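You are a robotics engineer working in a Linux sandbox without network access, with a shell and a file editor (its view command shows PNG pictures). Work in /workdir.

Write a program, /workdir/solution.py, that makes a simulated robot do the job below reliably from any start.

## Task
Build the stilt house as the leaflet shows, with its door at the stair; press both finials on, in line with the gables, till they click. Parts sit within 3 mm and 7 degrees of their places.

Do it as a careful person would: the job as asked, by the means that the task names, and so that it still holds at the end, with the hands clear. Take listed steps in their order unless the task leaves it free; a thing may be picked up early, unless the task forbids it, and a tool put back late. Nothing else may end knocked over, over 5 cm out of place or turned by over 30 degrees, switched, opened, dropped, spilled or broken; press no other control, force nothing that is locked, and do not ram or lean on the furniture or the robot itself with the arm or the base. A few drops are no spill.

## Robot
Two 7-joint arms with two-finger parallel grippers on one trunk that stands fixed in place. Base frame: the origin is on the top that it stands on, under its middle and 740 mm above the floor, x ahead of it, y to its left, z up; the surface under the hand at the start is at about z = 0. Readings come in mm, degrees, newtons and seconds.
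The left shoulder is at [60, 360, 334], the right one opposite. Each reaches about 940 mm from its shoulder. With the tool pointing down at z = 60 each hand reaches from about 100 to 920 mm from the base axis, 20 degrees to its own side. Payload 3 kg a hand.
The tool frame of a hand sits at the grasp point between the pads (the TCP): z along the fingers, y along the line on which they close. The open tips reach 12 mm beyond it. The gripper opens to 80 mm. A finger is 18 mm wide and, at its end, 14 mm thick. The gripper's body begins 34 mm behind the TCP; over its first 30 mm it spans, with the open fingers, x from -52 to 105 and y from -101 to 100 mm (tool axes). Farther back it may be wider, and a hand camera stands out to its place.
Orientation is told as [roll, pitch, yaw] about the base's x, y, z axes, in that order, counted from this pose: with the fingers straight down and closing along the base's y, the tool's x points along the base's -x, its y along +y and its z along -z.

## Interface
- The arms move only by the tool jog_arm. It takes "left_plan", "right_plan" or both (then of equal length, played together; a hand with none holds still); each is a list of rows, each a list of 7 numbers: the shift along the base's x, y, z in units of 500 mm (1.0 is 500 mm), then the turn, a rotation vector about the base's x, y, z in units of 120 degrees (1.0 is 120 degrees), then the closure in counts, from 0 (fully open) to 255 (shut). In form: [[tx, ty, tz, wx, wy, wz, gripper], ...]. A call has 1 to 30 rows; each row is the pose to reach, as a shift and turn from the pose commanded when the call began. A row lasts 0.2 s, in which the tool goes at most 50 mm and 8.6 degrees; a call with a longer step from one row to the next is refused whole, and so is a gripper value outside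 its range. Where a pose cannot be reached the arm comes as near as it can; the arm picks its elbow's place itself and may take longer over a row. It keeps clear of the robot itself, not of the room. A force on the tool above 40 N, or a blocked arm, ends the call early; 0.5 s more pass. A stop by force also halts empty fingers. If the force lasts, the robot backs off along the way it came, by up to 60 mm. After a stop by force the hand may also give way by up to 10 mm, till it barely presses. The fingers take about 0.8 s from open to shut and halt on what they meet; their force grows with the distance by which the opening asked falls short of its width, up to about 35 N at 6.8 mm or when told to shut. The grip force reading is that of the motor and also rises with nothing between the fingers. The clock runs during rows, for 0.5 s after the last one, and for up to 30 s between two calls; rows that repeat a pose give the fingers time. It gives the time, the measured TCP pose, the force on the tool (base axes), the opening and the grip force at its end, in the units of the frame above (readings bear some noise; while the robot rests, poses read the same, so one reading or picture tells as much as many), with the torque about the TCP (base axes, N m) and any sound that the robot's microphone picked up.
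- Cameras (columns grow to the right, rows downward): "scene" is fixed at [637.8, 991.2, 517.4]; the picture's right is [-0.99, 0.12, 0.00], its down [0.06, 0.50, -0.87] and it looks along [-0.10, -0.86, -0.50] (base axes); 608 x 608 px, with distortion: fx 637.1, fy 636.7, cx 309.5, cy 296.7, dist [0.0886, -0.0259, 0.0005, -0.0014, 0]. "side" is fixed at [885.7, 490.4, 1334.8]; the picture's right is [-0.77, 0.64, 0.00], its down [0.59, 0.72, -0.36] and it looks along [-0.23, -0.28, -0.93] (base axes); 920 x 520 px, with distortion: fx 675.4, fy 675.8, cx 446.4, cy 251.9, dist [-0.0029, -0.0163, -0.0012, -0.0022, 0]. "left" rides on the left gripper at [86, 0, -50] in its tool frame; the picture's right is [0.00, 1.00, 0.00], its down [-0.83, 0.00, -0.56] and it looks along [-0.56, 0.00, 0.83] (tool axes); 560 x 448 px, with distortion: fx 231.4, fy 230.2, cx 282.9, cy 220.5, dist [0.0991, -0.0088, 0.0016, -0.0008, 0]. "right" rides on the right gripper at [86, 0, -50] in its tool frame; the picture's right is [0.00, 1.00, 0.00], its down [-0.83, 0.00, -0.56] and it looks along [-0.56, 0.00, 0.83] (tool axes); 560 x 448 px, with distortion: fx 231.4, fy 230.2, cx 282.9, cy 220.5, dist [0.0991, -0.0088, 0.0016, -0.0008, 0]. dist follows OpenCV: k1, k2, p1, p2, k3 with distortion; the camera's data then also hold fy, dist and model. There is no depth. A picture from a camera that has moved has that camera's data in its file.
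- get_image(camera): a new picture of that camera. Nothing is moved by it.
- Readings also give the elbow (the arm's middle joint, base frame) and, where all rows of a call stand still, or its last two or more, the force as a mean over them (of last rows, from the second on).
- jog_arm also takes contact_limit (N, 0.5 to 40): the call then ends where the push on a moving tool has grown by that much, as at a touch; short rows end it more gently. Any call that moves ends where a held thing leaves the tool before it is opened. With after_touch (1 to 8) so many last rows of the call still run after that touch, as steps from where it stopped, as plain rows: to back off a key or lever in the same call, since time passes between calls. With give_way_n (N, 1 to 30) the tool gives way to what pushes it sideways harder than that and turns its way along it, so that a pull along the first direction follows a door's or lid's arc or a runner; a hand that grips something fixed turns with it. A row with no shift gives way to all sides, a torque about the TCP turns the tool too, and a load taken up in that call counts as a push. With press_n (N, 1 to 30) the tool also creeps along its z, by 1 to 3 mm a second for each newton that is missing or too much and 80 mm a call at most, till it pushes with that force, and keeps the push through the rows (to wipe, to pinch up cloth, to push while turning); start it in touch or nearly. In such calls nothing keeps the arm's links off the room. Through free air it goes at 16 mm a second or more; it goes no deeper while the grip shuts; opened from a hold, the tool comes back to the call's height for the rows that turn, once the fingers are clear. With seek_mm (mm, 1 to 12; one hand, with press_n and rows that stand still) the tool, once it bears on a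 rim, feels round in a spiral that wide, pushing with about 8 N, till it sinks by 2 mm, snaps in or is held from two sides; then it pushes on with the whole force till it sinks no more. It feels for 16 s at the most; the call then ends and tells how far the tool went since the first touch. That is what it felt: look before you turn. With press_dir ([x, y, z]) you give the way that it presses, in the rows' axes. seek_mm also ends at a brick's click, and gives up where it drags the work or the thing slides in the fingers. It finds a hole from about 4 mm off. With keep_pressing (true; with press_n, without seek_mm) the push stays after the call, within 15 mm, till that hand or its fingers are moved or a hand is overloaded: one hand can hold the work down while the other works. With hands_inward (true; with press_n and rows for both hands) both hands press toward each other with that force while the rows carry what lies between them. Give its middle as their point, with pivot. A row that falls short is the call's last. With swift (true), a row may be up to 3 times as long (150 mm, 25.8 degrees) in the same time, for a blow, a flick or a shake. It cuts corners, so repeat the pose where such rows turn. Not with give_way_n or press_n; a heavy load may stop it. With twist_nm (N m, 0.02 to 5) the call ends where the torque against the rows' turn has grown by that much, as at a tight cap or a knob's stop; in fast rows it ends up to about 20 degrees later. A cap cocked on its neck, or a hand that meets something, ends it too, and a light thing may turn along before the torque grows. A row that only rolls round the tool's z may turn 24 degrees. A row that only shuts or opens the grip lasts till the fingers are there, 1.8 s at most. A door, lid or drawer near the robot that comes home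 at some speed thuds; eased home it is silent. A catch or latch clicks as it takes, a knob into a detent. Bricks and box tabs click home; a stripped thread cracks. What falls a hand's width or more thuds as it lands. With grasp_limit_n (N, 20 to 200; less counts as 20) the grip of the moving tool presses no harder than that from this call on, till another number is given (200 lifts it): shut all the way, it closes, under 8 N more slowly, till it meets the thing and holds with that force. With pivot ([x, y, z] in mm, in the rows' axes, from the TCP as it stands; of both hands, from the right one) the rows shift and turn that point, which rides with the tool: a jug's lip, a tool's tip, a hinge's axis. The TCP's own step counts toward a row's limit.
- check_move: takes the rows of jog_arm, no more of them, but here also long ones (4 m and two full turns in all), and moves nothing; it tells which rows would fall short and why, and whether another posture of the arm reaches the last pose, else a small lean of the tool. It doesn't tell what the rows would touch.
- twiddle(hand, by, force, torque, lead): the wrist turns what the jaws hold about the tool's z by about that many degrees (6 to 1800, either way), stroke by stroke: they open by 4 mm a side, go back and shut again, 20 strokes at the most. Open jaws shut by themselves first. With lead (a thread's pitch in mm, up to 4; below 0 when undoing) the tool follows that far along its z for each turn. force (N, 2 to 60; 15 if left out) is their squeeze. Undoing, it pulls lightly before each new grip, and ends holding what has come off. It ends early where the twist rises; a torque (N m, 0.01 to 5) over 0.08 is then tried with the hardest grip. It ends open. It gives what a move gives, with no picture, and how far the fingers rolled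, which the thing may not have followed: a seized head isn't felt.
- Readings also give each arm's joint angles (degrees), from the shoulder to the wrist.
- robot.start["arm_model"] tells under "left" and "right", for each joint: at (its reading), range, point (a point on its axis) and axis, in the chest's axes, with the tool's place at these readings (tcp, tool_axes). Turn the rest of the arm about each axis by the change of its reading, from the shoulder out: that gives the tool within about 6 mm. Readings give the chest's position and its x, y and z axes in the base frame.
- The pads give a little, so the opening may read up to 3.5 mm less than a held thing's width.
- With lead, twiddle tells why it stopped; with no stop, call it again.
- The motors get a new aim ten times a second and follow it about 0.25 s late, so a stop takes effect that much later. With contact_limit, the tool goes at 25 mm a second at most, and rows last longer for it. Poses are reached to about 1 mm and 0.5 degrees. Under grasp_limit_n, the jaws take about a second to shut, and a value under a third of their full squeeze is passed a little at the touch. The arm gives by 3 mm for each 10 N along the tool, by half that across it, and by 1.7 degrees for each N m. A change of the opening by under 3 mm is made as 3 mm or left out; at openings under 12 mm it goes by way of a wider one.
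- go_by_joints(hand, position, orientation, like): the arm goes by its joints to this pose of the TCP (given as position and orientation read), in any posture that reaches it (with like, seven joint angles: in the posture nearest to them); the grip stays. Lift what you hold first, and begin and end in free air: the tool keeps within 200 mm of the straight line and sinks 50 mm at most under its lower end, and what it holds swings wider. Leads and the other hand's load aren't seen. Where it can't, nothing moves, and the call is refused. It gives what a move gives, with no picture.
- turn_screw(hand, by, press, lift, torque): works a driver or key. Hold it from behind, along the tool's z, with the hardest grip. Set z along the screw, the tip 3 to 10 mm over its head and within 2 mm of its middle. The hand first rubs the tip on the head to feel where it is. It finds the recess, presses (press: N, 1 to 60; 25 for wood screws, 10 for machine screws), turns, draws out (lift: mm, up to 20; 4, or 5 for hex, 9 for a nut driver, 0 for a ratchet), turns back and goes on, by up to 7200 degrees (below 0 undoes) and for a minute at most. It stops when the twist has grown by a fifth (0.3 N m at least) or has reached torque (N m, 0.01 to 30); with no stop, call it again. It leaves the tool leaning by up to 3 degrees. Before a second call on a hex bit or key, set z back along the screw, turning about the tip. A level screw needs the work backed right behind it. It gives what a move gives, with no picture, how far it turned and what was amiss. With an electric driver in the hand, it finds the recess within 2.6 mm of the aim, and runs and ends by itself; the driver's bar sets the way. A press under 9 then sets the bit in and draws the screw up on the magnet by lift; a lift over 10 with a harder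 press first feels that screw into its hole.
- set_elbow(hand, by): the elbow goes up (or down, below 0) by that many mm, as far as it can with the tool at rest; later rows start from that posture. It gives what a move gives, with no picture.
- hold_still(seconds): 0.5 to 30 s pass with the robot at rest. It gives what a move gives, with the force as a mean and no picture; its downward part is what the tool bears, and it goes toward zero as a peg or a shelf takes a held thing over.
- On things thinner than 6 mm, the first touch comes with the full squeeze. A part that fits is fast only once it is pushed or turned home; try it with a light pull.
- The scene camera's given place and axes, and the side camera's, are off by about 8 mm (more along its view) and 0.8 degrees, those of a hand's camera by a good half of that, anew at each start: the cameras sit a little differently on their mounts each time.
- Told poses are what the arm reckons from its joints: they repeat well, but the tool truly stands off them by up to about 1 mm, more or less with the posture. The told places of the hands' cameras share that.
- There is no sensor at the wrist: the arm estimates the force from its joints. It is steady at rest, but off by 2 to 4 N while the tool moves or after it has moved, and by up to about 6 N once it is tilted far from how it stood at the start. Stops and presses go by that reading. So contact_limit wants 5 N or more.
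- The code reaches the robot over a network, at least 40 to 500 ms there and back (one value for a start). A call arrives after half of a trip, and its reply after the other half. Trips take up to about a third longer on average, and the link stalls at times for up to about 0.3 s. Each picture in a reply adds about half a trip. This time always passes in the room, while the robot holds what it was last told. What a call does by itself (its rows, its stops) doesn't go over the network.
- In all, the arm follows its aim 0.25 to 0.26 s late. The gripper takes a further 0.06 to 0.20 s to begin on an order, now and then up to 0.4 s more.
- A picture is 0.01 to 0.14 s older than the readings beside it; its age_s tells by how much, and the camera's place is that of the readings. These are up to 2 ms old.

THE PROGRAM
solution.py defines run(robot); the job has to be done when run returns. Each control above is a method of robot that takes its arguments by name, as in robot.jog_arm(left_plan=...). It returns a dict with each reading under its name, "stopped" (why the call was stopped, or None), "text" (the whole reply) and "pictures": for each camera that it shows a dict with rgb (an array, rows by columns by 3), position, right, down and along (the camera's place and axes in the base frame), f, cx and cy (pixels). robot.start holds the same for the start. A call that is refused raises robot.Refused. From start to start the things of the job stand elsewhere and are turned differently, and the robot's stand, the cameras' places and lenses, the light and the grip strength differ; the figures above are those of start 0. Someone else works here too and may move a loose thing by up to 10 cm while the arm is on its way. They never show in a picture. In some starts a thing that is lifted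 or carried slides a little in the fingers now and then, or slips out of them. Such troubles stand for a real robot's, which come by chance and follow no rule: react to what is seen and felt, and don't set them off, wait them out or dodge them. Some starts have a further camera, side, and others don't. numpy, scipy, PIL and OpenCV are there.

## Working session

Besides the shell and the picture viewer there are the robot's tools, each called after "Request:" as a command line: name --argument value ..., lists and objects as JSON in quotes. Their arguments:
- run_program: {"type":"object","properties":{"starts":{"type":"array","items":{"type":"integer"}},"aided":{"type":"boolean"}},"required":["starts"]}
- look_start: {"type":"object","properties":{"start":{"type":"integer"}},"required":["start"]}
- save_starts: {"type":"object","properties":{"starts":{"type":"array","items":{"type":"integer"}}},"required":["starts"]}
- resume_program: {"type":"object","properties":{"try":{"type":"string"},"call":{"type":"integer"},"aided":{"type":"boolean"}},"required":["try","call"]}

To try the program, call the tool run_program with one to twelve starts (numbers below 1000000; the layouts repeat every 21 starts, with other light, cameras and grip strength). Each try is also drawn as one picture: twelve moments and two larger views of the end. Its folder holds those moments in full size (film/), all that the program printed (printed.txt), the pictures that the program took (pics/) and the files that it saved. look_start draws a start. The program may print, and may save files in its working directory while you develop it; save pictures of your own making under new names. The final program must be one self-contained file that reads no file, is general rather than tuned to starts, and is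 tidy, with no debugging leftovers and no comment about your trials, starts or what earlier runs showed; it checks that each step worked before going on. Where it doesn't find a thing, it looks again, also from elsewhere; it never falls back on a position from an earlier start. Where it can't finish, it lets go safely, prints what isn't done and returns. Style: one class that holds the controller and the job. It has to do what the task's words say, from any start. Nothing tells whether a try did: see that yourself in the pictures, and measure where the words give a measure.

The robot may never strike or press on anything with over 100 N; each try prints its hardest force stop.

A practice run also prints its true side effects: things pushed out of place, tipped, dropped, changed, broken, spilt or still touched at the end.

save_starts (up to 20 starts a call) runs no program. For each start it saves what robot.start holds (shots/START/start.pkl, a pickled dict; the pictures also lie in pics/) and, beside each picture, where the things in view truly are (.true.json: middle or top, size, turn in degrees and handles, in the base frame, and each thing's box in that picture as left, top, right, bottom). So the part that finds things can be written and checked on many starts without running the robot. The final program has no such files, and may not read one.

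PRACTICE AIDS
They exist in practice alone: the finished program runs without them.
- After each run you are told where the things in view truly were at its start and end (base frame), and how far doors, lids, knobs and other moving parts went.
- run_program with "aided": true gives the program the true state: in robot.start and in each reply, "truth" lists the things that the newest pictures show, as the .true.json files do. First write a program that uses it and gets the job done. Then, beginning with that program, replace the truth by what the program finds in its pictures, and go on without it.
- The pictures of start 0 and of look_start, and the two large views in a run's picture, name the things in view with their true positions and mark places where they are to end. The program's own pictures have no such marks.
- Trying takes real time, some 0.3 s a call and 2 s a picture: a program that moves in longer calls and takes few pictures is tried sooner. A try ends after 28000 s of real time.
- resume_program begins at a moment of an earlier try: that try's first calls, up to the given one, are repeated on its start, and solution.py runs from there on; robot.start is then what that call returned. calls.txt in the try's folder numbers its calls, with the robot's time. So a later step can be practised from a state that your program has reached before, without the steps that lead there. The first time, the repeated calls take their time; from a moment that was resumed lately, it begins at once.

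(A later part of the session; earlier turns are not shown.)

```bash
cd /workdir; grep -A75 '== stair' runs/017_start6/printed.txt | grep -v 'jog_arm stopped' | cut -c1-170 | sed -n 18,50p; echo; grep -A100 '== stair' runs/017_start14/printed.txt | grep -v 'jog_arm stopped'| cut -c1-170 | sed -n 22,60p; cd dev; python sn.py 017_start6:297 017_start14:316 017_start14:319
```

```text
 lower 5.2 F [ 1.1  1.8 -1.3] off [-0.2  0.4  5.2]
 lower 4.8 F [ 0.7  1.9 -0.8] off [-0.2 -0.8  4.9]
 lower 5.2 F [ 1.3  1.  -1.1] off [ 0.2 -0.   5.2]
 lower 4.9 F [ 0.3  0.8 -0.1] off [0.6 0.7 4.9]
 lower 5.1 F [ 1.2  1.8 -1.4] off [ 0.5 -0.8  5.1]
 lower 4.9 F [ 1.8  1.1 -2. ] off [-0.3  0.3  4.9]
 lower 5.0 F [ 1.2  0.3 -1.2] off [0.6 0.2 5. ]
 lower 5.1 F [ 0.8 -0.6 -1.2] off [ 0.5 -0.   5.1]
Trying again: the stair does not go in.
== stair 10 @call 341 t=588
 [344] load m0.79/0.73 [0.1 0.1 0. ] [0.  0.  0.1] base [-0.1  0.  -0.1] [-0.   0.  -0.1] vis [262, 92]
 [347] load m0.47/0.43 [ 0.  -0.1 -0.1] [0.  0.1 0. ] base [0.1 0.1 0.1] [ 0.  -0.   0.1] vis [261, 56]
 lower 0.4 F [-0.7  0.2 -2.8] off [ 0.2 -0.1  0.4]
 [353] seat m0.67 [ 0.5 -0.3  0.2] [-0.2 -0.2 -0. ]
== roof 11 @call 353 t=603
 plan left c0 w16 lean 0/0 open 36/32
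 [358] confirm m0.89 [-0.1 -0.2  0.2] [-0.1  0.   0. ]
 [365] load m0.87/0.79 [ 0.4 -0.4 -0.1] [ 0.  -0.  -0.4] base [ 0.1 -0.1  0.1] [-0.  0.  0.] vis [365, 224]
 [368] load m0.83/0.76 [ 0.  -0.1  0. ] [-0.  0.  0.] base [-0.1  0.  -0. ] [-0.   0.   0.1] vis [365, 316]
 lower 0.2 F [-0.4  1.1 -0.1] off [ 0.6 -0.3  0.2]
 [374] seat m0.80 [ 0.6 -0.1 -0. ] [-0.1 -0.1  0.2]
== finial 12 @call 374 t=642
 plan left c96 w16 lean 40/50 open 36/32
 [380] confirm m0.87 [ 0.3 -0.8  0.2] [-0.   0.  -0.3]
 [387] load m0.76/0.70 [ 0.2 -0.4 -0.2] [-0.   0.5  0.2] base [-0. -0. -0.] [ 0. -0.  0.] vis [159, 81]
 [390] load m0.75/0.69 [ 0.   0.2 -0.1] [-0.1 -0.1  0. ] base [ 0.1  0.1 -0. ] [0.1 0.1 0. ] vis [158, 78]
 lower -0.2 F [ 2.1  0.5 -2. ] off [ 0.1 -0.6 -0.1]
 [396] seat m0.73 [-0.2  0.6  1.6] [  0.3   0.5 -59.1]
== finial 12 @call 396 t=682
 plan left c4 w4 lean 1/0 open 24/20
 [402] seat m0.67 [-0.1  0.1  1.2] [ -0.    0.3 -59.5]
 press 8 F [0.4 0.8 8.6] [ 0.9 -0.5 -0.6] 3.5 False
 press 12 F [ 0.   0.8 11.6] [ 0.1  0.1 -1.3] 3.5 True

 lower 5.5 F [ 0.6 -0.3  2.3] off [-0.4 -0.1  5.4]
 lower 5.5 F [ 0.1 -0.7  1.4] off [ 0.7 -0.2  5.5]
 lower 5.4 F [-0.7  0.8  1.7] off [-0.1 -0.3  5.4]
 lower 5.3 F [-0.6 -1.3  1.2] off [-0.1 -0.4  5.3]
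 lower 5.4 F [-0.1 -0.5  1.9] off [ 0.6 -0.4  5.4]
 lower 5.4 F [-1.1  0.3  0.6] off [0.2 0.2 5.4]
 lower 5.4 F [-1.2  0.6  1.3] off [-0.4  0.3  5.4]
 lower 5.2 F [-0.7 -0.3  0.9] off [-0.1  0.2  5.2]
 lower 5.4 F [ 0.3 -0.3  0. ] off [ 0.2 -0.5  5.4]
Trying again: the stair does not go in.
== stair 10 @call 363 t=542
 [366] load m0.76/0.70 [ 0.2 -0.1 -0.1] [0.1 0.3 0.1] base [-0.   0.2 -0.2] [ 0.   0.  -0.1] vis [218, 103]
Trying again: the stair has slid too far in the fingers.
== stair 10 @call 366 t=544
 [370] load m0.70/0.64 [-0.2  0.   0.2] [-0.1 -0.   0. ] base None vis [218]
 lower 3.0 F [ 0.8 -2.1  1.1] off [ 0.8 -0.2  3. ]
 put down [630. 420.   0.]
 plan left c117 w32 lean 40/40 open 52/38
 [377] confirm m0.97 [ 0.7 -0.6  0.8] [ 0.  0. -0.]
 [386] load m0.83/0.76 [ 0.4 -0.  -0.2] [0.  0.3 0.1] base [-0.1 -0.  -0.1] [-0. -0. -0.] vis [194, 94]
 [389] load m0.39/0.39 [-0.3  0.2 -0.1] [-0.1 -0.2 -0.1] base [ 0.1 -0.2  0.1] [0. 0. 0.] vis [161, 86]
 lower 0.4 F [ 1.5 -0.4  3.7] off [0.3 0.2 0.3]
 [395] seat m0.61 [0.3 0.1 0.4] [0.1 0.  0.1]
== roof 11 @call 395 t=586
 plan left c2 w16 lean 0/0 open 36/32
 [402] confirm m0.82 [-0.9 -0.2  0.4] [ 0.  0. -0.]
 [410] load m0.77/0.73 [-0.1  0.4 -0.2] [ 0.1 -0.2 -0. ] base [-0.3 -0.1 -0. ] [ 0. -0. -0.] vis [435, 232]
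 [413] load m0.79/0.73 [0.2 0.2 0. ] [-0.   0.1 -0.1] base [-0.1 -0.   0. ] [-0.  0. -0.] vis [435, 338]
 lower -0.1 F [-1.5  0.6  1.6] off [ 0.3 -0.1 -0.1]
 [419] seat m0.77 [ 0.5  0.  -0.5] [ 0.1  0.1 -0.1]
== finial 12 @call 419 t=626
 plan left c98 w16 lean 20/70 open 36/32
 [425] confirm m0.82 [-0.7  0.3  0.1] [-0.  -0.  -0.5]
 [433] load m0.63/0.65 [ 0.9  0.5 -1. ] [-0.1 -0.1  0. ] base [-0.3  0.  -0. ] [-0. -0.  0.] vis [203, 67]
 [436] load m0.61/0.66 [ 0.1  0.2 -0. ] [-0.   0.  -0.1] base [-0.  0.  0.] [-0.  0. -0.] vis [202, 65]
 lower -0.7 F [-1.7  0.3  2. ] off [-0.2 -0.4 -0.7]
 [442] seat m0.55 [-0.3 -0.2  1.7] [-0.1  0.2 -0.1]
== finial 12 @call 442 t=661
 plan left c4 w4 lean 0/0 open 24/20
```

View /workdir/v/a.png

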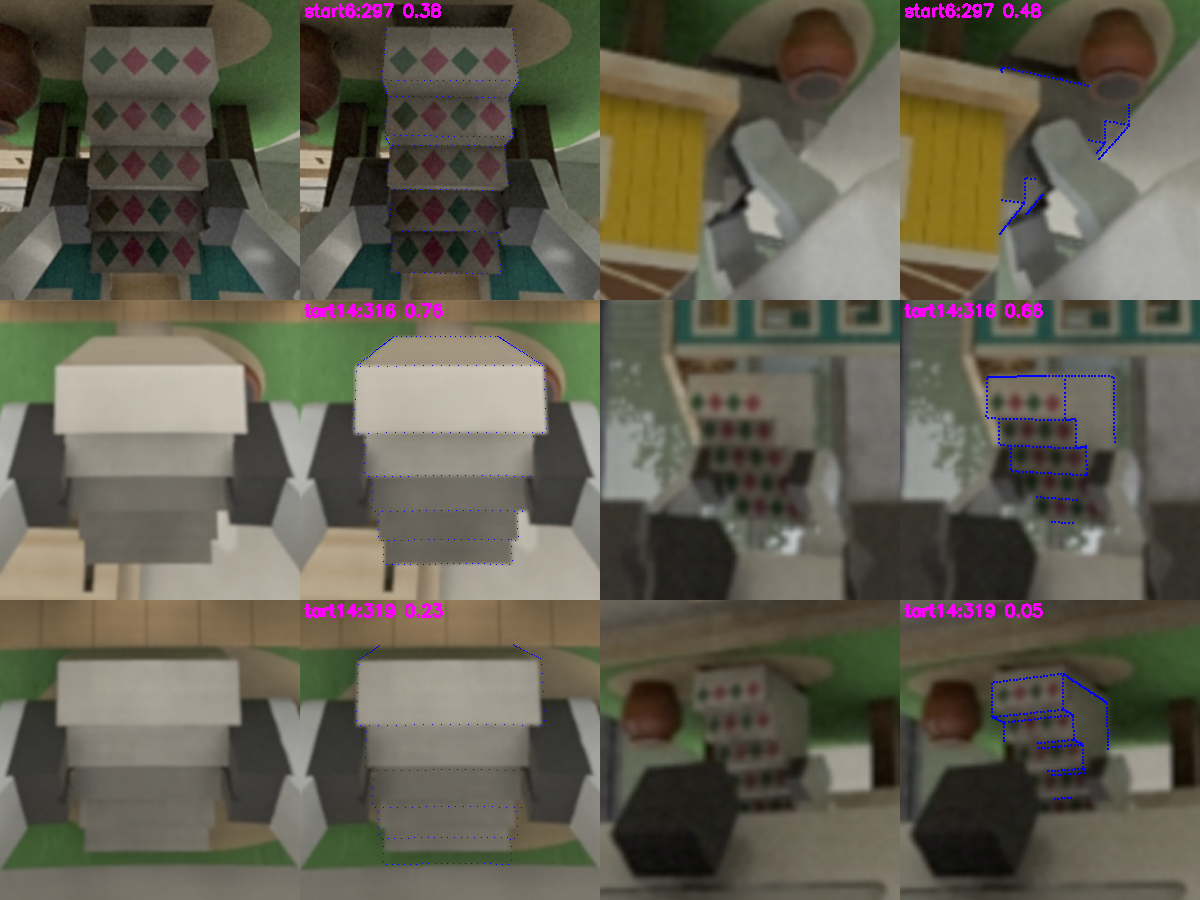

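```bash
cd /workdir/dev; cat > /tmp/slips.py <<'E'
import sys; sys.path.insert(0,'/workdir/dev')
from rp import *
import os
for d in sorted(glob.glob('/workdir/runs/*')):
    if not os.path.exists(d+'/replay.pkl'): continue
    run,R,SN=records(d); last=None; picks=0; out=[]
    for n,(name,kw,rep) in enumerate(R):
        if name!='jog_arm': continue
        h='left' if 'left_plan' in kw else 'right'; rows=kw[h+'_plan']
        if len(rows)==1 and rows[0][6]==255: last=(np.array(rep[h+'_position']),rep['clock'],rep[h+'_gripper_width']); picks+=1
        if 'held thing left' in str(rep['stopped']):
            p=np.array(rep[h+'_position']); out.append(f'   call {n} {h} pick#{picks} w{last[2]:.0f} from {last[0].round()} moved {(p-last[0]).round()} after {rep["clock"]-last[1]:.1f}s rows {len(rows)} {rep["stopped"][:22]} {rep.get("heard")}')
    print(os.path.basename(d),'picks',picks); [print(o) for o in out]
E
python /tmp/slips.py; cat off.py | head -50
```

```text
010_start0 picks 14
011_start0 picks 12
012_start0 picks 2
013_start0 picks 0
014_start0 picks 0
015_start0 picks 0
016_start0 picks 1
   call 43 right pick#1 w12 from [ 592. -246.   56.] moved [ 1.  1. 40.] after 2.3s rows 6 stopped in row 6 (righ None
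016_start1 picks 32
016_start2 picks 0
016_start4 picks 26
017_start0 picks 29
   call 139 left pick#6 w6 from [618. 347.  23.] moved [ -0.   0. 147.] after 3.6s rows 15 stopped in row 4 (left thud
017_start11 picks 17
   call 70 right pick#3 w12 from [ 544. -244.   56.] moved [ 20. 109. 114.] after 3.9s rows 18 stopped in row 8 (righ None
017_start12 picks 33
017_start14 picks 58
017_start15 picks 14
   call 48 right pick#1 w12 from [ 592. -244.   56.] moved [ -0.  80. 113.] after 7.1s rows 20 stopped in row 7 (righ thud
017_start2 picks 30
017_start3 picks 20
   call 259 left pick#20 w27 from [480. 496.  25.] moved [ 137. -163.  145.] after 10.1s rows 20 stopped in row 16 (lef thud
017_start4 picks 22
017_start5 picks 27
017_start6 picks 47
017_start7 picks 26
017_start9 picks 29
   call 138 left pick#6 w6 from [610. 315.  24.] moved [ -0.  -0. 146.] after 3.1s rows 14 stopped in row 4 (left None
   call 159 left pick#7 w6 from [612. 316.  25.] moved [ -0.   0. 146.] after 3.3s rows 5 stopped in row 5 (left thud
   call 359 left pick#22 w16 from [558. 496.  18.] moved [  28. -108.   98.] after 3.1s rows 13 stopped in row 4 (left None
"""offline harness"""
import sys,glob,pickle,time,numpy as np,cv2
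sys.path.insert(0,'/workdir/dev')
from mos import mosaic
from types import SimpleNamespace as NS
from numpy.linalg import inv,norm
np.set_printoptions(precision=2,suppress=True,linewidth=200)
def build():
    src=''.join(open(f).read() for f in sorted(glob.glob('/workdir/src/p*.py')))
    open('/tmp/sol_off.py','w').write(src)
    g={'__name__':'sol'}; exec(compile(src,'/tmp/sol_off.py','exec'),g); return g['StiltHouseBuilder']
B=build()
KIND={'garden board':'board','house floor':'floor','tiled stair':'stair','model jar':'jar','house roof':'roof','crossed finial':'finial'}
def true_thing(b,t):
    k=KIND.get(t['name'],t['name']); c=np.array(t['centre'],float); T=b.spun(t['yaw'])
    if k=='finial': T=T@b.pose(turn=(0,90,0))
    if k=='leaflet': T=T@b.spun(-90)
    sh=b.shapes[k]; T[:3,3]=c-T[:3,:3]@sh.middle
    if k in('board','floor','stair','jar','roof','leaflet'): T[2,3]=0
    return b.make_thing(k,T)
def setarms(b,l):
    for h,a in b.arms.items():
        for k,v in l['arms'][h].items(): setattr(a,k,v)
        a.tool=b.moved(a.told,a.bias)
def survey(f):
    d=pickle.load(open(f,'rb')); b=B(NS(start=d['start'])); V=[]; th={}
    for l in d['log']:
        setarms(b,l); v=b.make_view(b.arms[l['hand']],l['pic']); v.tag=l['tag']; V.append(v)
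        for t in l['truth']: th[(t['name'],tuple(t['centre']))]=t
    return b,V,[true_thing(b,t) for t in th.values()],list(th.values())
SURV=sorted(glob.glob('/workdir/runs/00[78]*/survey.pkl'))
def draw(b,v,things,scale=1,crop=None,size=300,pad=15,dots=True):
    P=[b.visible_edges(v,t,list(things)+b.without(b.things,things))[1] for t in things]; uv=np.vstack(P+[np.zeros((0,2))])
    if crop is not None and len(crop):
        q=np.vstack([b.project(v,b.carry(inv(b.camera(v))@t.pose,t.shape.corners)) for t in crop]).clip(0,560)
        c=(q.min(0)+q.max(0))/2; s=size/((q.max(0)-q.min(0)).max()+2*pad); M=np.array([[s,0,size/2-s*c[0]],[0,s,size/2-s*c[1]]]); sz=(size,size)
    else: M=np.array([[scale,0,0],[0,scale,0.]]); sz=(int(560*scale),int(448*scale))
    im=cv2.warpAffine(v.image,M,sz,flags=cv2.INTER_CUBIC).clip(0,255); im=(255*(im/255)**0.8).astype(np.uint8)
    if dots:
        for u in uv@M[:,:2].T+M[:,2]:
            x,y=int(round(u[0])),int(round(u[1]))
            if 0<=x<sz[0] and 0<=y<sz[1]: im[y:y+1+(M[0,0]>2),x:x+1+(M[0,0]>2)]=(0,0,255)
    return im
def cal_survey(f):
    b,V,T,raw=survey(f); e=pickle.load(open('/workdir/dev/eyes.pkl','rb'))[f]
    for h,a in b.arms.items(): a.eye=e[h]
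    return b,V,T
def ortho(b,v,T,xr,yr,s=2,grid=20):
    xs=np.arange(xr[0],xr[1],1/s); ys=np.arange(yr[1],yr[0],-1/s); X,Y=np.meshgrid(xs,ys)
    uv=b.project(v,b.carry(inv(b.camera(v))@T,np.stack([X,Y,0*X],-1))).astype(np.float32)
```

```bash
cd /workdir/dev; cat /tmp/a3.py; cat > /tmp/m1.py <<'E'
import sys; sys.path.insert(0,'/workdir/dev')
from rp import *
def parts(self, thing, views):
        others = [thing] + self.without(self.things, [thing])
        shape, hits, total, matches, counts = thing.shape, 0, 10, 0, 0
        skin, colours = shape.skin[:200], shape.colours[:200]
        groups = (colours[:, None] == np.unique(colours)).astype(float); px=[]
        for view in views:
            _, pixels, normals, weights = self.visible_edges(view, thing, others)
            if len(pixels) < 5: continue
            gaps, strengths = self.nearest_edge(view, pixels, normals, 2)
            hits += weights @ (np.clip((strengths - 3) / 6, 0, 1) * np.exp(-(gaps / 0.9) ** 2))
            total += weights.sum()
            points = self.carry(thing.pose, skin[:, :3])
            pixels = self.project(view, self.carry(inv(self.camera(view)), points))
            origin = (inv(thing.pose) @ self.camera(view))[:3, 3]
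            inside = self.in_picture(view, pixels) & (self.sight(view, points, others) > 1)
            inside &= self.facing(skin[:, :3], skin[:, 3:], origin) > 0.3
            x, y = np.round(pixels * inside[:, None]).astype(int).T
            self.maps(view)
            matches += (view.tints[colours, y, x] & inside) @ groups
            counts += inside @ groups
            h,s,v=cv2.split(cv2.cvtColor(view.image/view.arm.white,cv2.COLOR_RGB2HSV)); k=inside&(colours==self.COLOURS.index(shape.colour))
            px.append(np.c_[(h[y,x]+60)%360-60,s[y,x],v[y,x]/np.percentile(v,80)][k])
        return hits / total , np.mean((matches + 1) / (counts + 2)), total, np.vstack(px+[np.zeros((0,3))])
if __name__=='__main__':
  out=[]
  for d in sys.argv[2:]:
    run,R,SN=records(d); last={}
    for s in SN:
        if s[1] in('search_about','check_seat'): last[(s[2]['call'],s[1],str(s[2]['subjects'])[:30])]=s
    for key,s in last.items():
        if key[0]<40: continue
        b,V,T=snap(R,s); t=T[0]
        out.append((d,key[0],s[1],t.kind,bool(b.holder(t)),t.pose[2,2],*parts(b,t,V)))
  pickle.dump(out,open(sys.argv[1],'wb'))
E
export OMP_NUM_THREADS=1; (timeout 550 python /tmp/m1.py /tmp/m1a.pkl 017_start0 017_start11 017_start12 017_start14 017_start15 017_start2 &  timeout 550 python /tmp/m1.py /tmp/m1b.pkl 017_start3 017_start4 017_start5 017_start6 017_start7 017_start9; wait)
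cat > /tmp/m2.py <<'E'
import pickle,numpy as np
np.set_printoptions(precision=2,suppress=True,linewidth=200)
O=pickle.load(open('/tmp/m1a.pkl','rb'))+pickle.load(open('/tmp/m1b.pkl','rb'))
for k in sorted({o[3] for o in O}):
    for name,f in(('held',lambda o:o[4]),('seat',lambda o:o[2]=='check_seat'),('lying',lambda o:not o[4] and o[2]!='check_seat')):
        L=[o for o in O if o[3]==k and f(o) and o[8]>60]
        if L: print(f'{k:12s}{name:6s}',len(L),'edge',np.percentile([o[6] for o in L],[0,5,50]),'tint',np.percentile([o[7] for o in L],[0,5,50]),'hsv',*np.percentile(np.vstack([o[9] for o in L]),[5,50,95],axis=0).T)
for o in O:
    if o[3]=='stilt' and abs(o[5])<.5 and len(o[9]): print(o[:3],np.array(o[6:9]),*np.percentile(o[9],[10,50,90],axis=0).T)
E
python /tmp/m2.py | head -70
```

```text
import sys; sys.path.insert(0,'/workdir/dev')
from rp import *
from collections import defaultdict
D=defaultdict(list)
for name in sys.argv[1:]:
  run,R,SN=records(name)
  for sn in SN:
    if sn[1] not in('check_seat','measure_load','_load','search_about'): continue
    b,V,T=snap(R,sn); t=T[0]
    if sn[1]=='search_about':
        if t.kind=='board' or len(V)>1: continue
    for k,v in enumerate(V):
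        skin,col=t.shape.skin[:300],t.shape.colours[:300]
        pts=b.carry(t.pose,skin[:,:3]); px=b.project(v,b.carry(inv(b.camera(v)),pts)); o=(inv(t.pose)@b.camera(v))[:3,3]
        ins=b.in_picture(v,px)&(b.sight(v,pts,[t]+b.without(b.things,[t]))>1)&(b.facing(skin[:,:3],skin[:,3:],o)>0.3)
        x,y=np.round(px[ins]).astype(int).T
        hsv=cv2.cvtColor(v.image/v.arm.white,cv2.COLOR_RGB2HSV); h=hsv[y,x]; h[:,0]=(h[:,0]+60)%360-60; h[:,2]/=np.percentile(hsv[...,2],80)
        D[t.kind,sn[1][:6],k,name].append(h)
for k in sorted(D):
    h=np.vstack(D[k])
    if len(h): print(k,len(h),*[np.percentile(h[:,i],[10,50,90]).round(2 if i else 0) for i in range(3)])
board       lying  11 edge [0.61 0.69 0.81] tint [0.71 0.74 0.87] hsv [ 84.43 109.13 111.84] [0.32 0.46 0.53] [0.35 0.67 0.82]
door wall   held   20 edge [0.33 0.34 0.42] tint [0.47 0.48 0.57] hsv [ 34.13 163.26 180.46] [0.06 0.47 0.7 ] [0.3  0.46 0.9 ]
door wall   seat   10 edge [0.76 0.77 0.84] tint [0.65 0.68 0.91] hsv [ 95.05 169.05 178.99] [0.22 0.57 0.69] [0.22 0.37 0.5 ]
door wall   lying  19 edge [0.56 0.59 0.7 ] tint [0.5 0.5 0.5] hsv [119.92 167.12 178.06] [0.13 0.44 0.64] [0.3  0.39 0.56]
finial      held   36 edge [0.21 0.32 0.47] tint [0.59 0.6  0.68] hsv [ 33.56  42.28 218.53] [0.04 0.63 0.79] [0.27 0.61 1.  ]
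finial      seat   51 edge [0.33 0.47 0.75] tint [0.66 0.7  0.81] hsv [34.44 41.37 43.91] [0.29 0.66 0.77] [0.52 0.68 0.86]
finial      lying  34 edge [0.05 0.14 0.3 ] tint [0.04 0.08 0.61] hsv [  5.22  42.29 204.05] [0.01 0.51 0.8 ] [0.43 0.71 1.06]
floor       held   20 edge [0.19 0.19 0.27] tint [0.71 0.73 0.84] hsv [31.86 34.45 46.06] [0.33 0.46 0.54] [0.29 0.69 0.92]
floor       seat   10 edge [0.8  0.81 0.86] tint [0.9  0.9  0.92] hsv [32.18 34.1  37.57] [0.38 0.45 0.51] [0.45 0.8  0.95]
floor       lying  31 edge [0.08 0.12 0.87] tint [0.09 0.14 0.91] hsv [ 30.47  35.07 183.38] [0.01 0.43 0.63] [0.31 0.8  1.03]
gable       held   42 edge [0.23 0.34 0.45] tint [0.5  0.5  0.76] hsv [35.72 44.25 47.1 ] [0.16 0.82 0.92] [0.37 0.75 0.86]
gable       seat   20 edge [0.7  0.7  0.81] tint [0.5  0.5  0.85] hsv [39.82 44.03 52.93] [0.44 0.85 0.94] [0.26 0.6  0.84]
gable       lying  35 edge [0.09 0.11 0.73] tint [0.03 0.05 0.5 ] hsv [ 36.04  45.95 183.18] [0.02 0.72 0.9 ] [0.41 0.74 1.1 ]
jar         held   19 edge [0.19 0.22 0.31] tint [0.64 0.69 0.8 ] hsv [10.14 18.69 49.6 ] [0.21 0.61 0.82] [0.18 0.35 0.57]
jar         seat   9 edge [0.65 0.66 0.69] tint [0.74 0.77 0.83] hsv [12.82 21.29 35.27] [0.4  0.64 0.83] [0.21 0.37 0.53]
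jar         lying  22 edge [0.1  0.11 0.26] tint [0.01 0.35 0.68] hsv [11.1  18.35 73.56] [0.02 0.56 0.71] [0.28 0.48 0.93]
roof        held   18 edge [0.22 0.24 0.35] tint [0.8  0.84 0.87] hsv [ 1.9   5.6  56.61] [0.16 0.63 0.72] [0.4  0.59 0.76]
roof        seat   9 edge [0.78 0.79 0.81] tint [0.95 0.95 0.97] hsv [3.11 5.99 8.68] [0.54 0.68 0.73] [0.5  0.62 0.71]
roof        lying  23 edge [0.14 0.15 0.83] tint [0.   0.03 0.97] hsv [  3.4    6.25 180.14] [0.02 0.65 0.73] [0.44 0.62 0.96]
stair       held   31 edge [0.26 0.27 0.36] tint [0.19 0.37 0.76] hsv [ 11.52  45.57 178.64] [0.01 0.1  0.3 ] [0.28 0.58 0.91]
stair       seat   9 edge [0.71 0.71 0.81] tint [0.55 0.63 0.81] hsv [14.82 44.79 91.27] [0.01 0.07 0.22] [0.38 0.71 0.94]
stair       lying  23 edge [0.14 0.17 0.38] tint [0.33 0.43 0.85] hsv [  0.47  46.33 207.7 ] [0.01 0.06 0.45] [0.36 0.75 1.06]
stilt       held   109 edge [0.28 0.35 0.43] tint [0.68 0.75 0.83] hsv [23.01 31.04 88.32] [0.23 0.58 0.71] [0.18 0.29 0.57]
stilt       seat   46 edge [0.7  0.72 0.78] tint [0.74 0.75 0.83] hsv [26.22 34.96 77.16] [0.38 0.61 0.78] [0.16 0.27 0.39]
stilt       lying  73 edge [0.09 0.13 0.23] tint [0.03 0.04 0.41] hsv [ 13.24  19.88 202.51] [0.02 0.34 0.57] [0.29 0.52 0.84]
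window wall held   21 edge [0.29 0.3  0.37] tint [0.57 0.59 0.64] hsv [ 35.92 168.56 179.37] [0.05 0.53 0.69] [0.28 0.44 0.96]
window wall seat   10 edge [0.77 0.78 0.86] tint [0.8  0.82 0.9 ] hsv [123.67 166.16 175.87] [0.25 0.55 0.68] [0.2  0.34 0.46]
window wall lying  11 edge [0.63 0.66 0.77] tint [0.5 0.5 0.5] hsv [109.21 170.07 177.84] [0.13 0.48 0.62] [0.26 0.33 0.49]
('017_start15', 159, 'search_about') [  0.3    0.04 124.96] [  9.14  14.67 209.95] [0.02 0.22 0.33] [0.44 0.51 0.57]
('017_start15', 166, 'search_about') [  0.45   0.18 290.6 ] [ 13.45  16.87 112.56] [0.02 0.32 0.37] [0.45 0.53 0.64]
('017_start15', 172, 'search_about') [  0.57   0.47 584.57] [14.78 17.67 22.74] [0.1  0.36 0.41] [0.31 0.52 0.59]
('017_start15', 175, 'search_about') [  0.12   0.04 124.77] [  7.52  15.08 236.56] [0.01 0.08 0.32] [0.47 0.53 0.66]
('017_start15', 183, 'search_about') [  0.68   0.2  296.18] [14.64 16.25 22.75] [0.08 0.34 0.37] [0.39 0.54 0.62]
('017_start15', 189, 'search_about') [  0.51   0.41 633.06] [14.43 17.17 21.52] [0.13 0.35 0.4 ] [0.32 0.51 0.58]
('017_start15', 192, 'search_about') [  0.11   0.07 130.1 ] [  5.02  14.41 221.93] [0.01 0.23 0.31] [0.47 0.52 0.72]
('017_start15', 200, 'search_about') [  0.53   0.19 310.16] [13.93 16.29 19.22] [0.15 0.34 0.37] [0.48 0.54 0.74]
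('017_start15', 212, 'search_about') [  0.52   0.37 537.96] [14.59 18.18 24.02] [0.05 0.35 0.42] [0.32 0.52 0.61]
('017_start15', 218, 'search_about') [  0.36   0.51 526.36] [ 16.92  19.83 214.53] [0.01 0.37 0.43] [0.3  0.49 0.84]
('017_start15', 221, 'search_about') [  0.16   0.04 130.17] [  8.4   14.51 220.76] [0.01 0.18 0.32] [0.48 0.53 0.73]
('017_start15', 229, 'search_about') [  0.51   0.26 290.52] [14.55 16.55 21.02] [0.15 0.34 0.37] [0.36 0.52 0.58]
('017_start15', 235, 'search_about') [  0.63   0.41 640.39] [14.18 17.25 22.33] [0.13 0.35 0.4 ] [0.33 0.52 0.59]
('017_start15', 238, 'search_about') [  0.18   0.04 125.03] [  9.98 210.05 232.49] [0.01 0.03 0.31] [0.46 0.53 0.73]
('017_start15', 246, 'search_about') [  0.85   0.3  294.95] [13.84 16.27 22.3 ] [0.21 0.34 0.38] [0.38 0.53 0.59]
('017_start15', 252, 'search_about') [  0.59   0.41 578.69] [14.22 17.11 25.12] [0.12 0.35 0.41] [0.34 0.52 0.59]
('017_start15', 255, 'search_about') [  0.22   0.05 125.  ] [ 10.24  15.5  228.04] [0.02 0.14 0.32] [0.44 0.52 0.62]
('017_start15', 263, 'search_about') [  0.35   0.15 305.2 ] [14.18 16.4  19.45] [0.09 0.34 0.37] [0.39 0.54 0.6 ]
('017_start15', 269, 'search_about') [  0.53   0.45 626.67] [14.59 17.2  20.89] [0.09 0.36 0.41] [0.42 0.52 0.66]
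('017_start15', 272, 'search_about') [  0.5    0.07 124.82] [ 11.77  14.2  171.91] [0.05 0.3  0.34] [0.45 0.51 0.77]
('017_start15', 280, 'search_about') [  0.58   0.22 297.45] [13.62 15.99 18.35] [0.13 0.34 0.37] [0.49 0.55 0.69]
('017_start15', 286, 'search_about') [  0.57   0.43 576.87] [14.48 17.28 22.92] [0.12 0.35 0.4 ] [0.33 0.51 0.58]
('017_start15', 289, 'search_about') [  0.14   0.04 130.19] [-10.55  13.81 229.38] [0.01 0.21 0.32] [0.47 0.53 0.74]
```

```bash
cd /workdir/dev; cp -r ../src /tmp/src_017; python - <<'E'
from ed import *
sub('p0','"brown": (14, 62, 0.35, 0.8, 0.55)','"brown": (10, 62, 0.27, 0.8, 0.66)')
sub('p6','''        return (tint / (tinted + 2)).mean(axis=1) * edge / (edged + 0.08 * len(edges))''','''        return (tint / (tinted + 2)).mean(axis=1) ** (1 / (1 + level)) * edge / (edged + 0.08 * len(edges))''')
sub('p6','''        return hits / total * np.mean((matches + 1) / (counts + 2))''','''        return hits / total * np.sqrt(np.mean((matches + 0.5) / (counts + 1)))''')
sub('p6','zip((1.1, 1, 1, 1), (start, *found))','zip((1.2, 1, 1, 1), (start, *found))')
sub('p6','''            best = max(best, (bonus * self.merit(thing, views), thing.pose), key=lambda each: each[0])
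        thing.pose = best[1]
        return best[0]''','''            merit = self.merit(thing, views)
            tried.append((bonus * merit, merit, thing.pose))
        _, merit, thing.pose = max(tried, key=lambda each: each[0])
        return merit''')
sub('p6','start, best = thing.pose, (-1, None)','start, tried = thing.pose, []')
sub('p2','''lambda point, normal: "tan" if normal[2] > 0.5 and point[2] < 9 else "any",
            self.on_top(holes, 8),''','''lambda point, normal: "tan" if abs(normal[2]) > 0.5 and point[2] < 9 else "any",
            self.on_top(holes, 8) + self.on_top(holes, 0, -1),''')
sub('p2','''    def on_top(self, outlines, height):
        return [(self.on_plane(outline, height), np.array([0, 0, 1.0])) for outline in outlines]''','''    def on_top(self, outlines, height, up=1.0):
        return [(self.on_plane(outline, height), np.array([0, 0, up])) for outline in outlines]''')
E
cat > /tmp/m3.py <<'E'
import sys; sys.path.insert(0,'/workdir/dev')
from rp import *
def first(SN,call): return [s for s in SN if s[2]['call']==call and s[1]=='pre search_about'][0]
run,R,SN=records('017_start14')
for call in (319,324,389):
    b,V,T=snap(R,first(SN,call)); a=b.holder(T[0]); g=a.grasp; b.measure_load(a,V,b.board); print(call,*b.difference(g,a.grasp),b.merit(T[0],V))
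run,R,SN=records('017_start15')
for call in (175,192,221,238):
    b,V,T=snap(R,first(SN,call)); t=T[0]; p=t.pose
    print(call,b.search_about(t,V,t.pose,b.spread((2,2,0),(0,0,3)),b.on_level(2,4)),*b.difference(p,t.pose),b.middle(t),t.pose[:3,2])
E
python /tmp/m3.py; python sn.py 017_start15:175 017_start15:172; cat /tmp/a2.py | head -40
```

```text
319 [-1.72  0.1   2.66] [-0.18  0.54 -0.1 ] 0.46030199514552894
324 [0.43 0.04 3.48] [-0.05  3.39 -0.23] 0.3828549113232991
389 [-0.11  0.26 -0.2 ] [-0.13 -0.17 -0.08] 0.42839214235396283
175 0.6156368211334836 [ 0.29 -0.24  0.11] [ 0.   -0.   -0.07] [ 667.63 -253.31    6.21] [ 0.74  0.67 -0.01]
192 0.6291721878644889 [0.41 0.17 0.45] [ 0.01 -0.01 -0.17] [ 667.86 -252.93    6.4 ] [ 0.74  0.67 -0.01]
221 0.6764196953590841 [ 0.5  -0.28  0.45] [ 0.01 -0.02  0.09] [ 667.97 -253.02    6.25] [ 0.74  0.68 -0.01]
238 0.6940384423548024 [ 0.62 -0.23  0.36] [ 0.01 -0.01 -0.17] [ 668.02 -253.2     6.62] [ 0.74  0.67 -0.01]
import sys; sys.path.insert(0,'/workdir/dev')
from rp import *
for name in sys.argv[1:]:
  run,R,SN=records(name); n=[s for s in SN if s[1]=='pre calibrate'][0][2]['call']
  for trial in range(4):
    b=B(NS(start=START(R))); rng=np.random.default_rng(trial)
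    V=list(views_between(b,R,1,n).values()); E={}
    for h,a in b.arms.items(): E[h]=b.pose(rng.normal(size=3)*5*(trial>0),rng.normal(size=3)*0.5*(trial>0))
    for v in V: v.told=v.told@E[v.arm.name]
    t0=time.time(); b.board,m=b.find('board',V,b.first_rests('board'),tries=2500); b.things=[b.board]; t1=time.time()
    ms=[]; sa=b.search_about
    def s2(*a): ms.append(sa(*a)); return ms[-1]
    b.search_about=s2
    b.calibrate_roughly(V)
    print(name,trial,f'm {m:.2f} -> {b.merit(b.board,V):.2f}',np.round(ms,1),b.board.pose[:2,3].round(1),*[np.r_[b.difference(np.eye(4),E[h]@a.eye)].round(1) for h,a in b.arms.items()],f'{t1-t0:.0f}s {time.time()-t1:.0f}s',flush=True)
```

View /workdir/v/a.png

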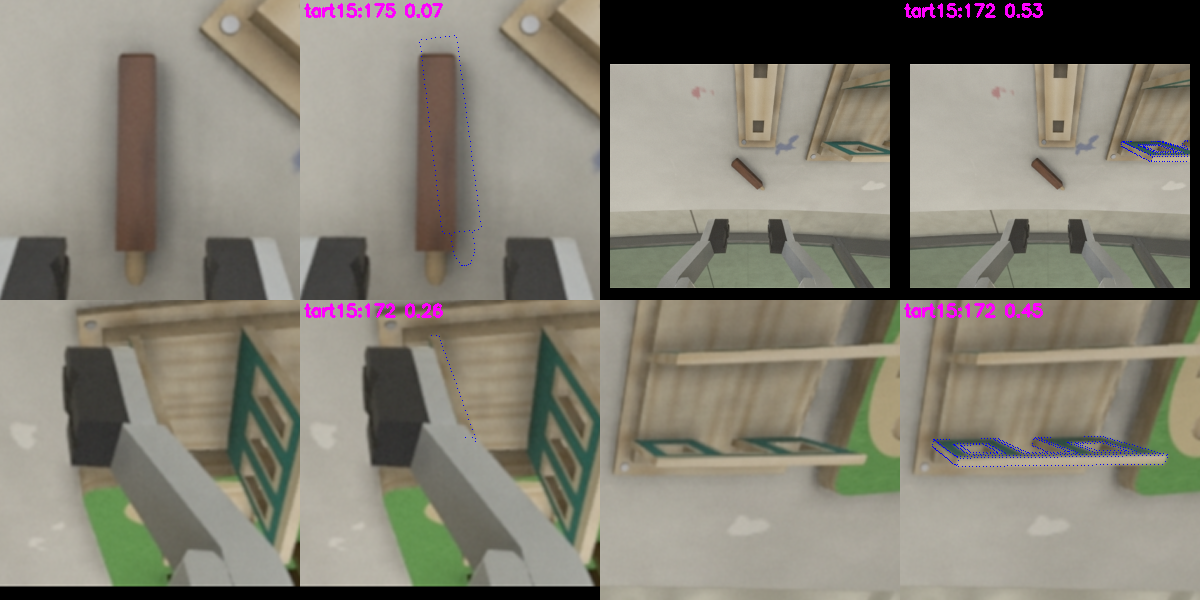

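```bash
cd /workdir/dev; python - <<'E'
from ed import *
# ghosts
sub('p7','''        """The known things that no hand holds."""
        return self.without(self.things, [*left_out, *(arm.load for arm in self.arms.values())])''','''        """The things that no hand holds; a missing one is taken to be where it was last."""
        return self.without(self.things + self.missing,
                            [*left_out, *(arm.load for arm in self.arms.values())])''')
sub('p90','''            self.holder(thing).load = None
''','''            self.holder(thing).load = None
            thing.pose = self.raised(thing.pose, -self.lowest(thing))
''')
sub('p5','''    def middle(self, thing):
        return self.carry(thing.pose, thing.shape.middle)
''','''    def middle(self, thing):
        return self.carry(thing.pose, thing.shape.middle)

    def lowest(self, thing):
        return self.carry(thing.pose, thing.shape.corners)[:, 2].min()
''')
sub('p6','''        lowest = self.carry(thing.pose, shape.corners)[:, 2].min()
''','''        lowest = self.lowest(thing)
''')
sub('p90','''        return self.look(arm) if self.try_travel(arm, stance) else None''','''        roomy = stance and self.gap_to_things(stance, self.standing()) > 24
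        return self.look(arm) if roomy and self.try_travel(arm, stance) else None''')
sub('p90','''for each in self.without(self.standing(), checked) if''','''for each in self.without(self.standing(), checked + self.missing) if''')
sub('/workdir/dev/harness.py','''class Rec:''','''_print = print; _log = []
def print(*a, loud=False, **k):
    if not _log: _log.append(open('log.txt', 'w'))
    _print(*a, file=_log[0], flush=True, **k)
    if loud or str(a[0]).startswith(('Trying', 'Not done', 'FAIL', 'END', 'MISHAPS', 'DROP')): _print(*a, **k)
class Rec:
    fuse = None
    def jog_arm(s, **kw):
        """test only: lets a load go after it has been carried some way"""
        key = s.fuse and s.fuse[0] + '_plan'
        if key in kw and kw[key][0][6] == 255 and len(kw) == 1:
            rows = np.array(kw[key]); way = np.cumsum(norm(np.diff(rows[:, :3] * 500, axis=0, prepend=np.zeros((1, 3))), axis=1))
            if way[-1] < s.fuse[1]: s.fuse[1] -= way[-1]
            else:
                k = int(np.argmax(way >= s.fuse[1])); rows = kw[key][:k + 2]; c = max(0, int(255 * (1 - (s.fuse[2] + 14) / 80))); s.fuse = None
                rows = [r[:6] + [c if i >= k else 255] for i, r in enumerate(rows)]; jog = s.__getattr__('jog_arm')
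                jog(**{key: rows + rows[-1:] * 3}); rep = jog(**{key: [[0] * 6 + [255]]})
                print('DROP injected at call', s.n, np.round(rep[key[:-4] + 'position']))
                return dict(rep, stopped='the held thing left the tool')
        return s.__getattr__('jog_arm')(**kw)''')
open('/workdir/dev/logs.py','a').write('''
def _arm_drop(s, r, c, t, plan):
    if not isinstance(s.robot, Rec): return
    if not hasattr(s, 'dice'): s.dice = np.random.default_rng(int(abs(s.start0['left_position'][0]) * 10) + globals().get('SEED', 0)); s.dropped = []
    s.robot.fuse = None
    if plan.grasp.width != 4 and s.dice.random() < globals().get('DROPS', {}).get(t.kind, 0) and len(s.dropped) < globals().get('MOST', 99) and (t.kind not in s.dropped or globals().get('AGAIN')):
        s.dropped.append(t.kind); s.robot.fuse = [plan.arm.name, s.dice.uniform(30, 300), plan.grasp.width]
wrap('grip', _arm_drop)
''')
open('/workdir/dev/x_drop.py','w').write('''
DROPS = dict.fromkeys(['stilt', 'window wall', 'door wall', 'gable', 'jar', 'stair', 'roof', 'floor'], 1); AGAIN = True
def MAIN(s):
    s.take_stock(); s.seats = S_ = s.make_seats(); used = []
    floor = s.board.pose @ S_[4].pose
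    for k in (5, 0, 7, 1, 6, 9, 10, 11, 4):
        seat = S_[k]; base = s.board.pose if seat.base is s.board else floor
        for t in sorted(s.without(s.of_kind(seat.kind), used), key=lambda t: -t.pose[0, 3]):
            plan = s.plan_move(t, [base @ seat.pose @ w for w in s.twins(seat)], dearest=200)
            if plan: break
        else: print('Trying: no plan for', seat.kind); continue
        used.append(t); print('==', seat.kind, s.robot.n)
        try: s.pick(t, plan); s.travel(plan.arm, plan.place.top); s.robot.fuse[1] = 0; s.glide(plan.arm, s.raised(plan.arm.tool, 3))
        except RuntimeError as e: print(e)
        try: s.find_missing()
        except RuntimeError as e: print('FAIL', e); s.missing = []
        pickle.dump(dict(state(s, True), subject=index(s, t)), open(f'fall_{k}.pkl', 'wb'))
        print('FELL', t.kind, s.robot.n, s.middle(t), t.pose[2, :3].round(2).tolist(), round(s.lowest(t)))
''')
E
sed -i "s/'MISHAPS', 'DROP'/'MISHAPS'/" harness.py
cd ..; dev/build.sh dev dev/x_drop.py
```

```text
(no output)
```

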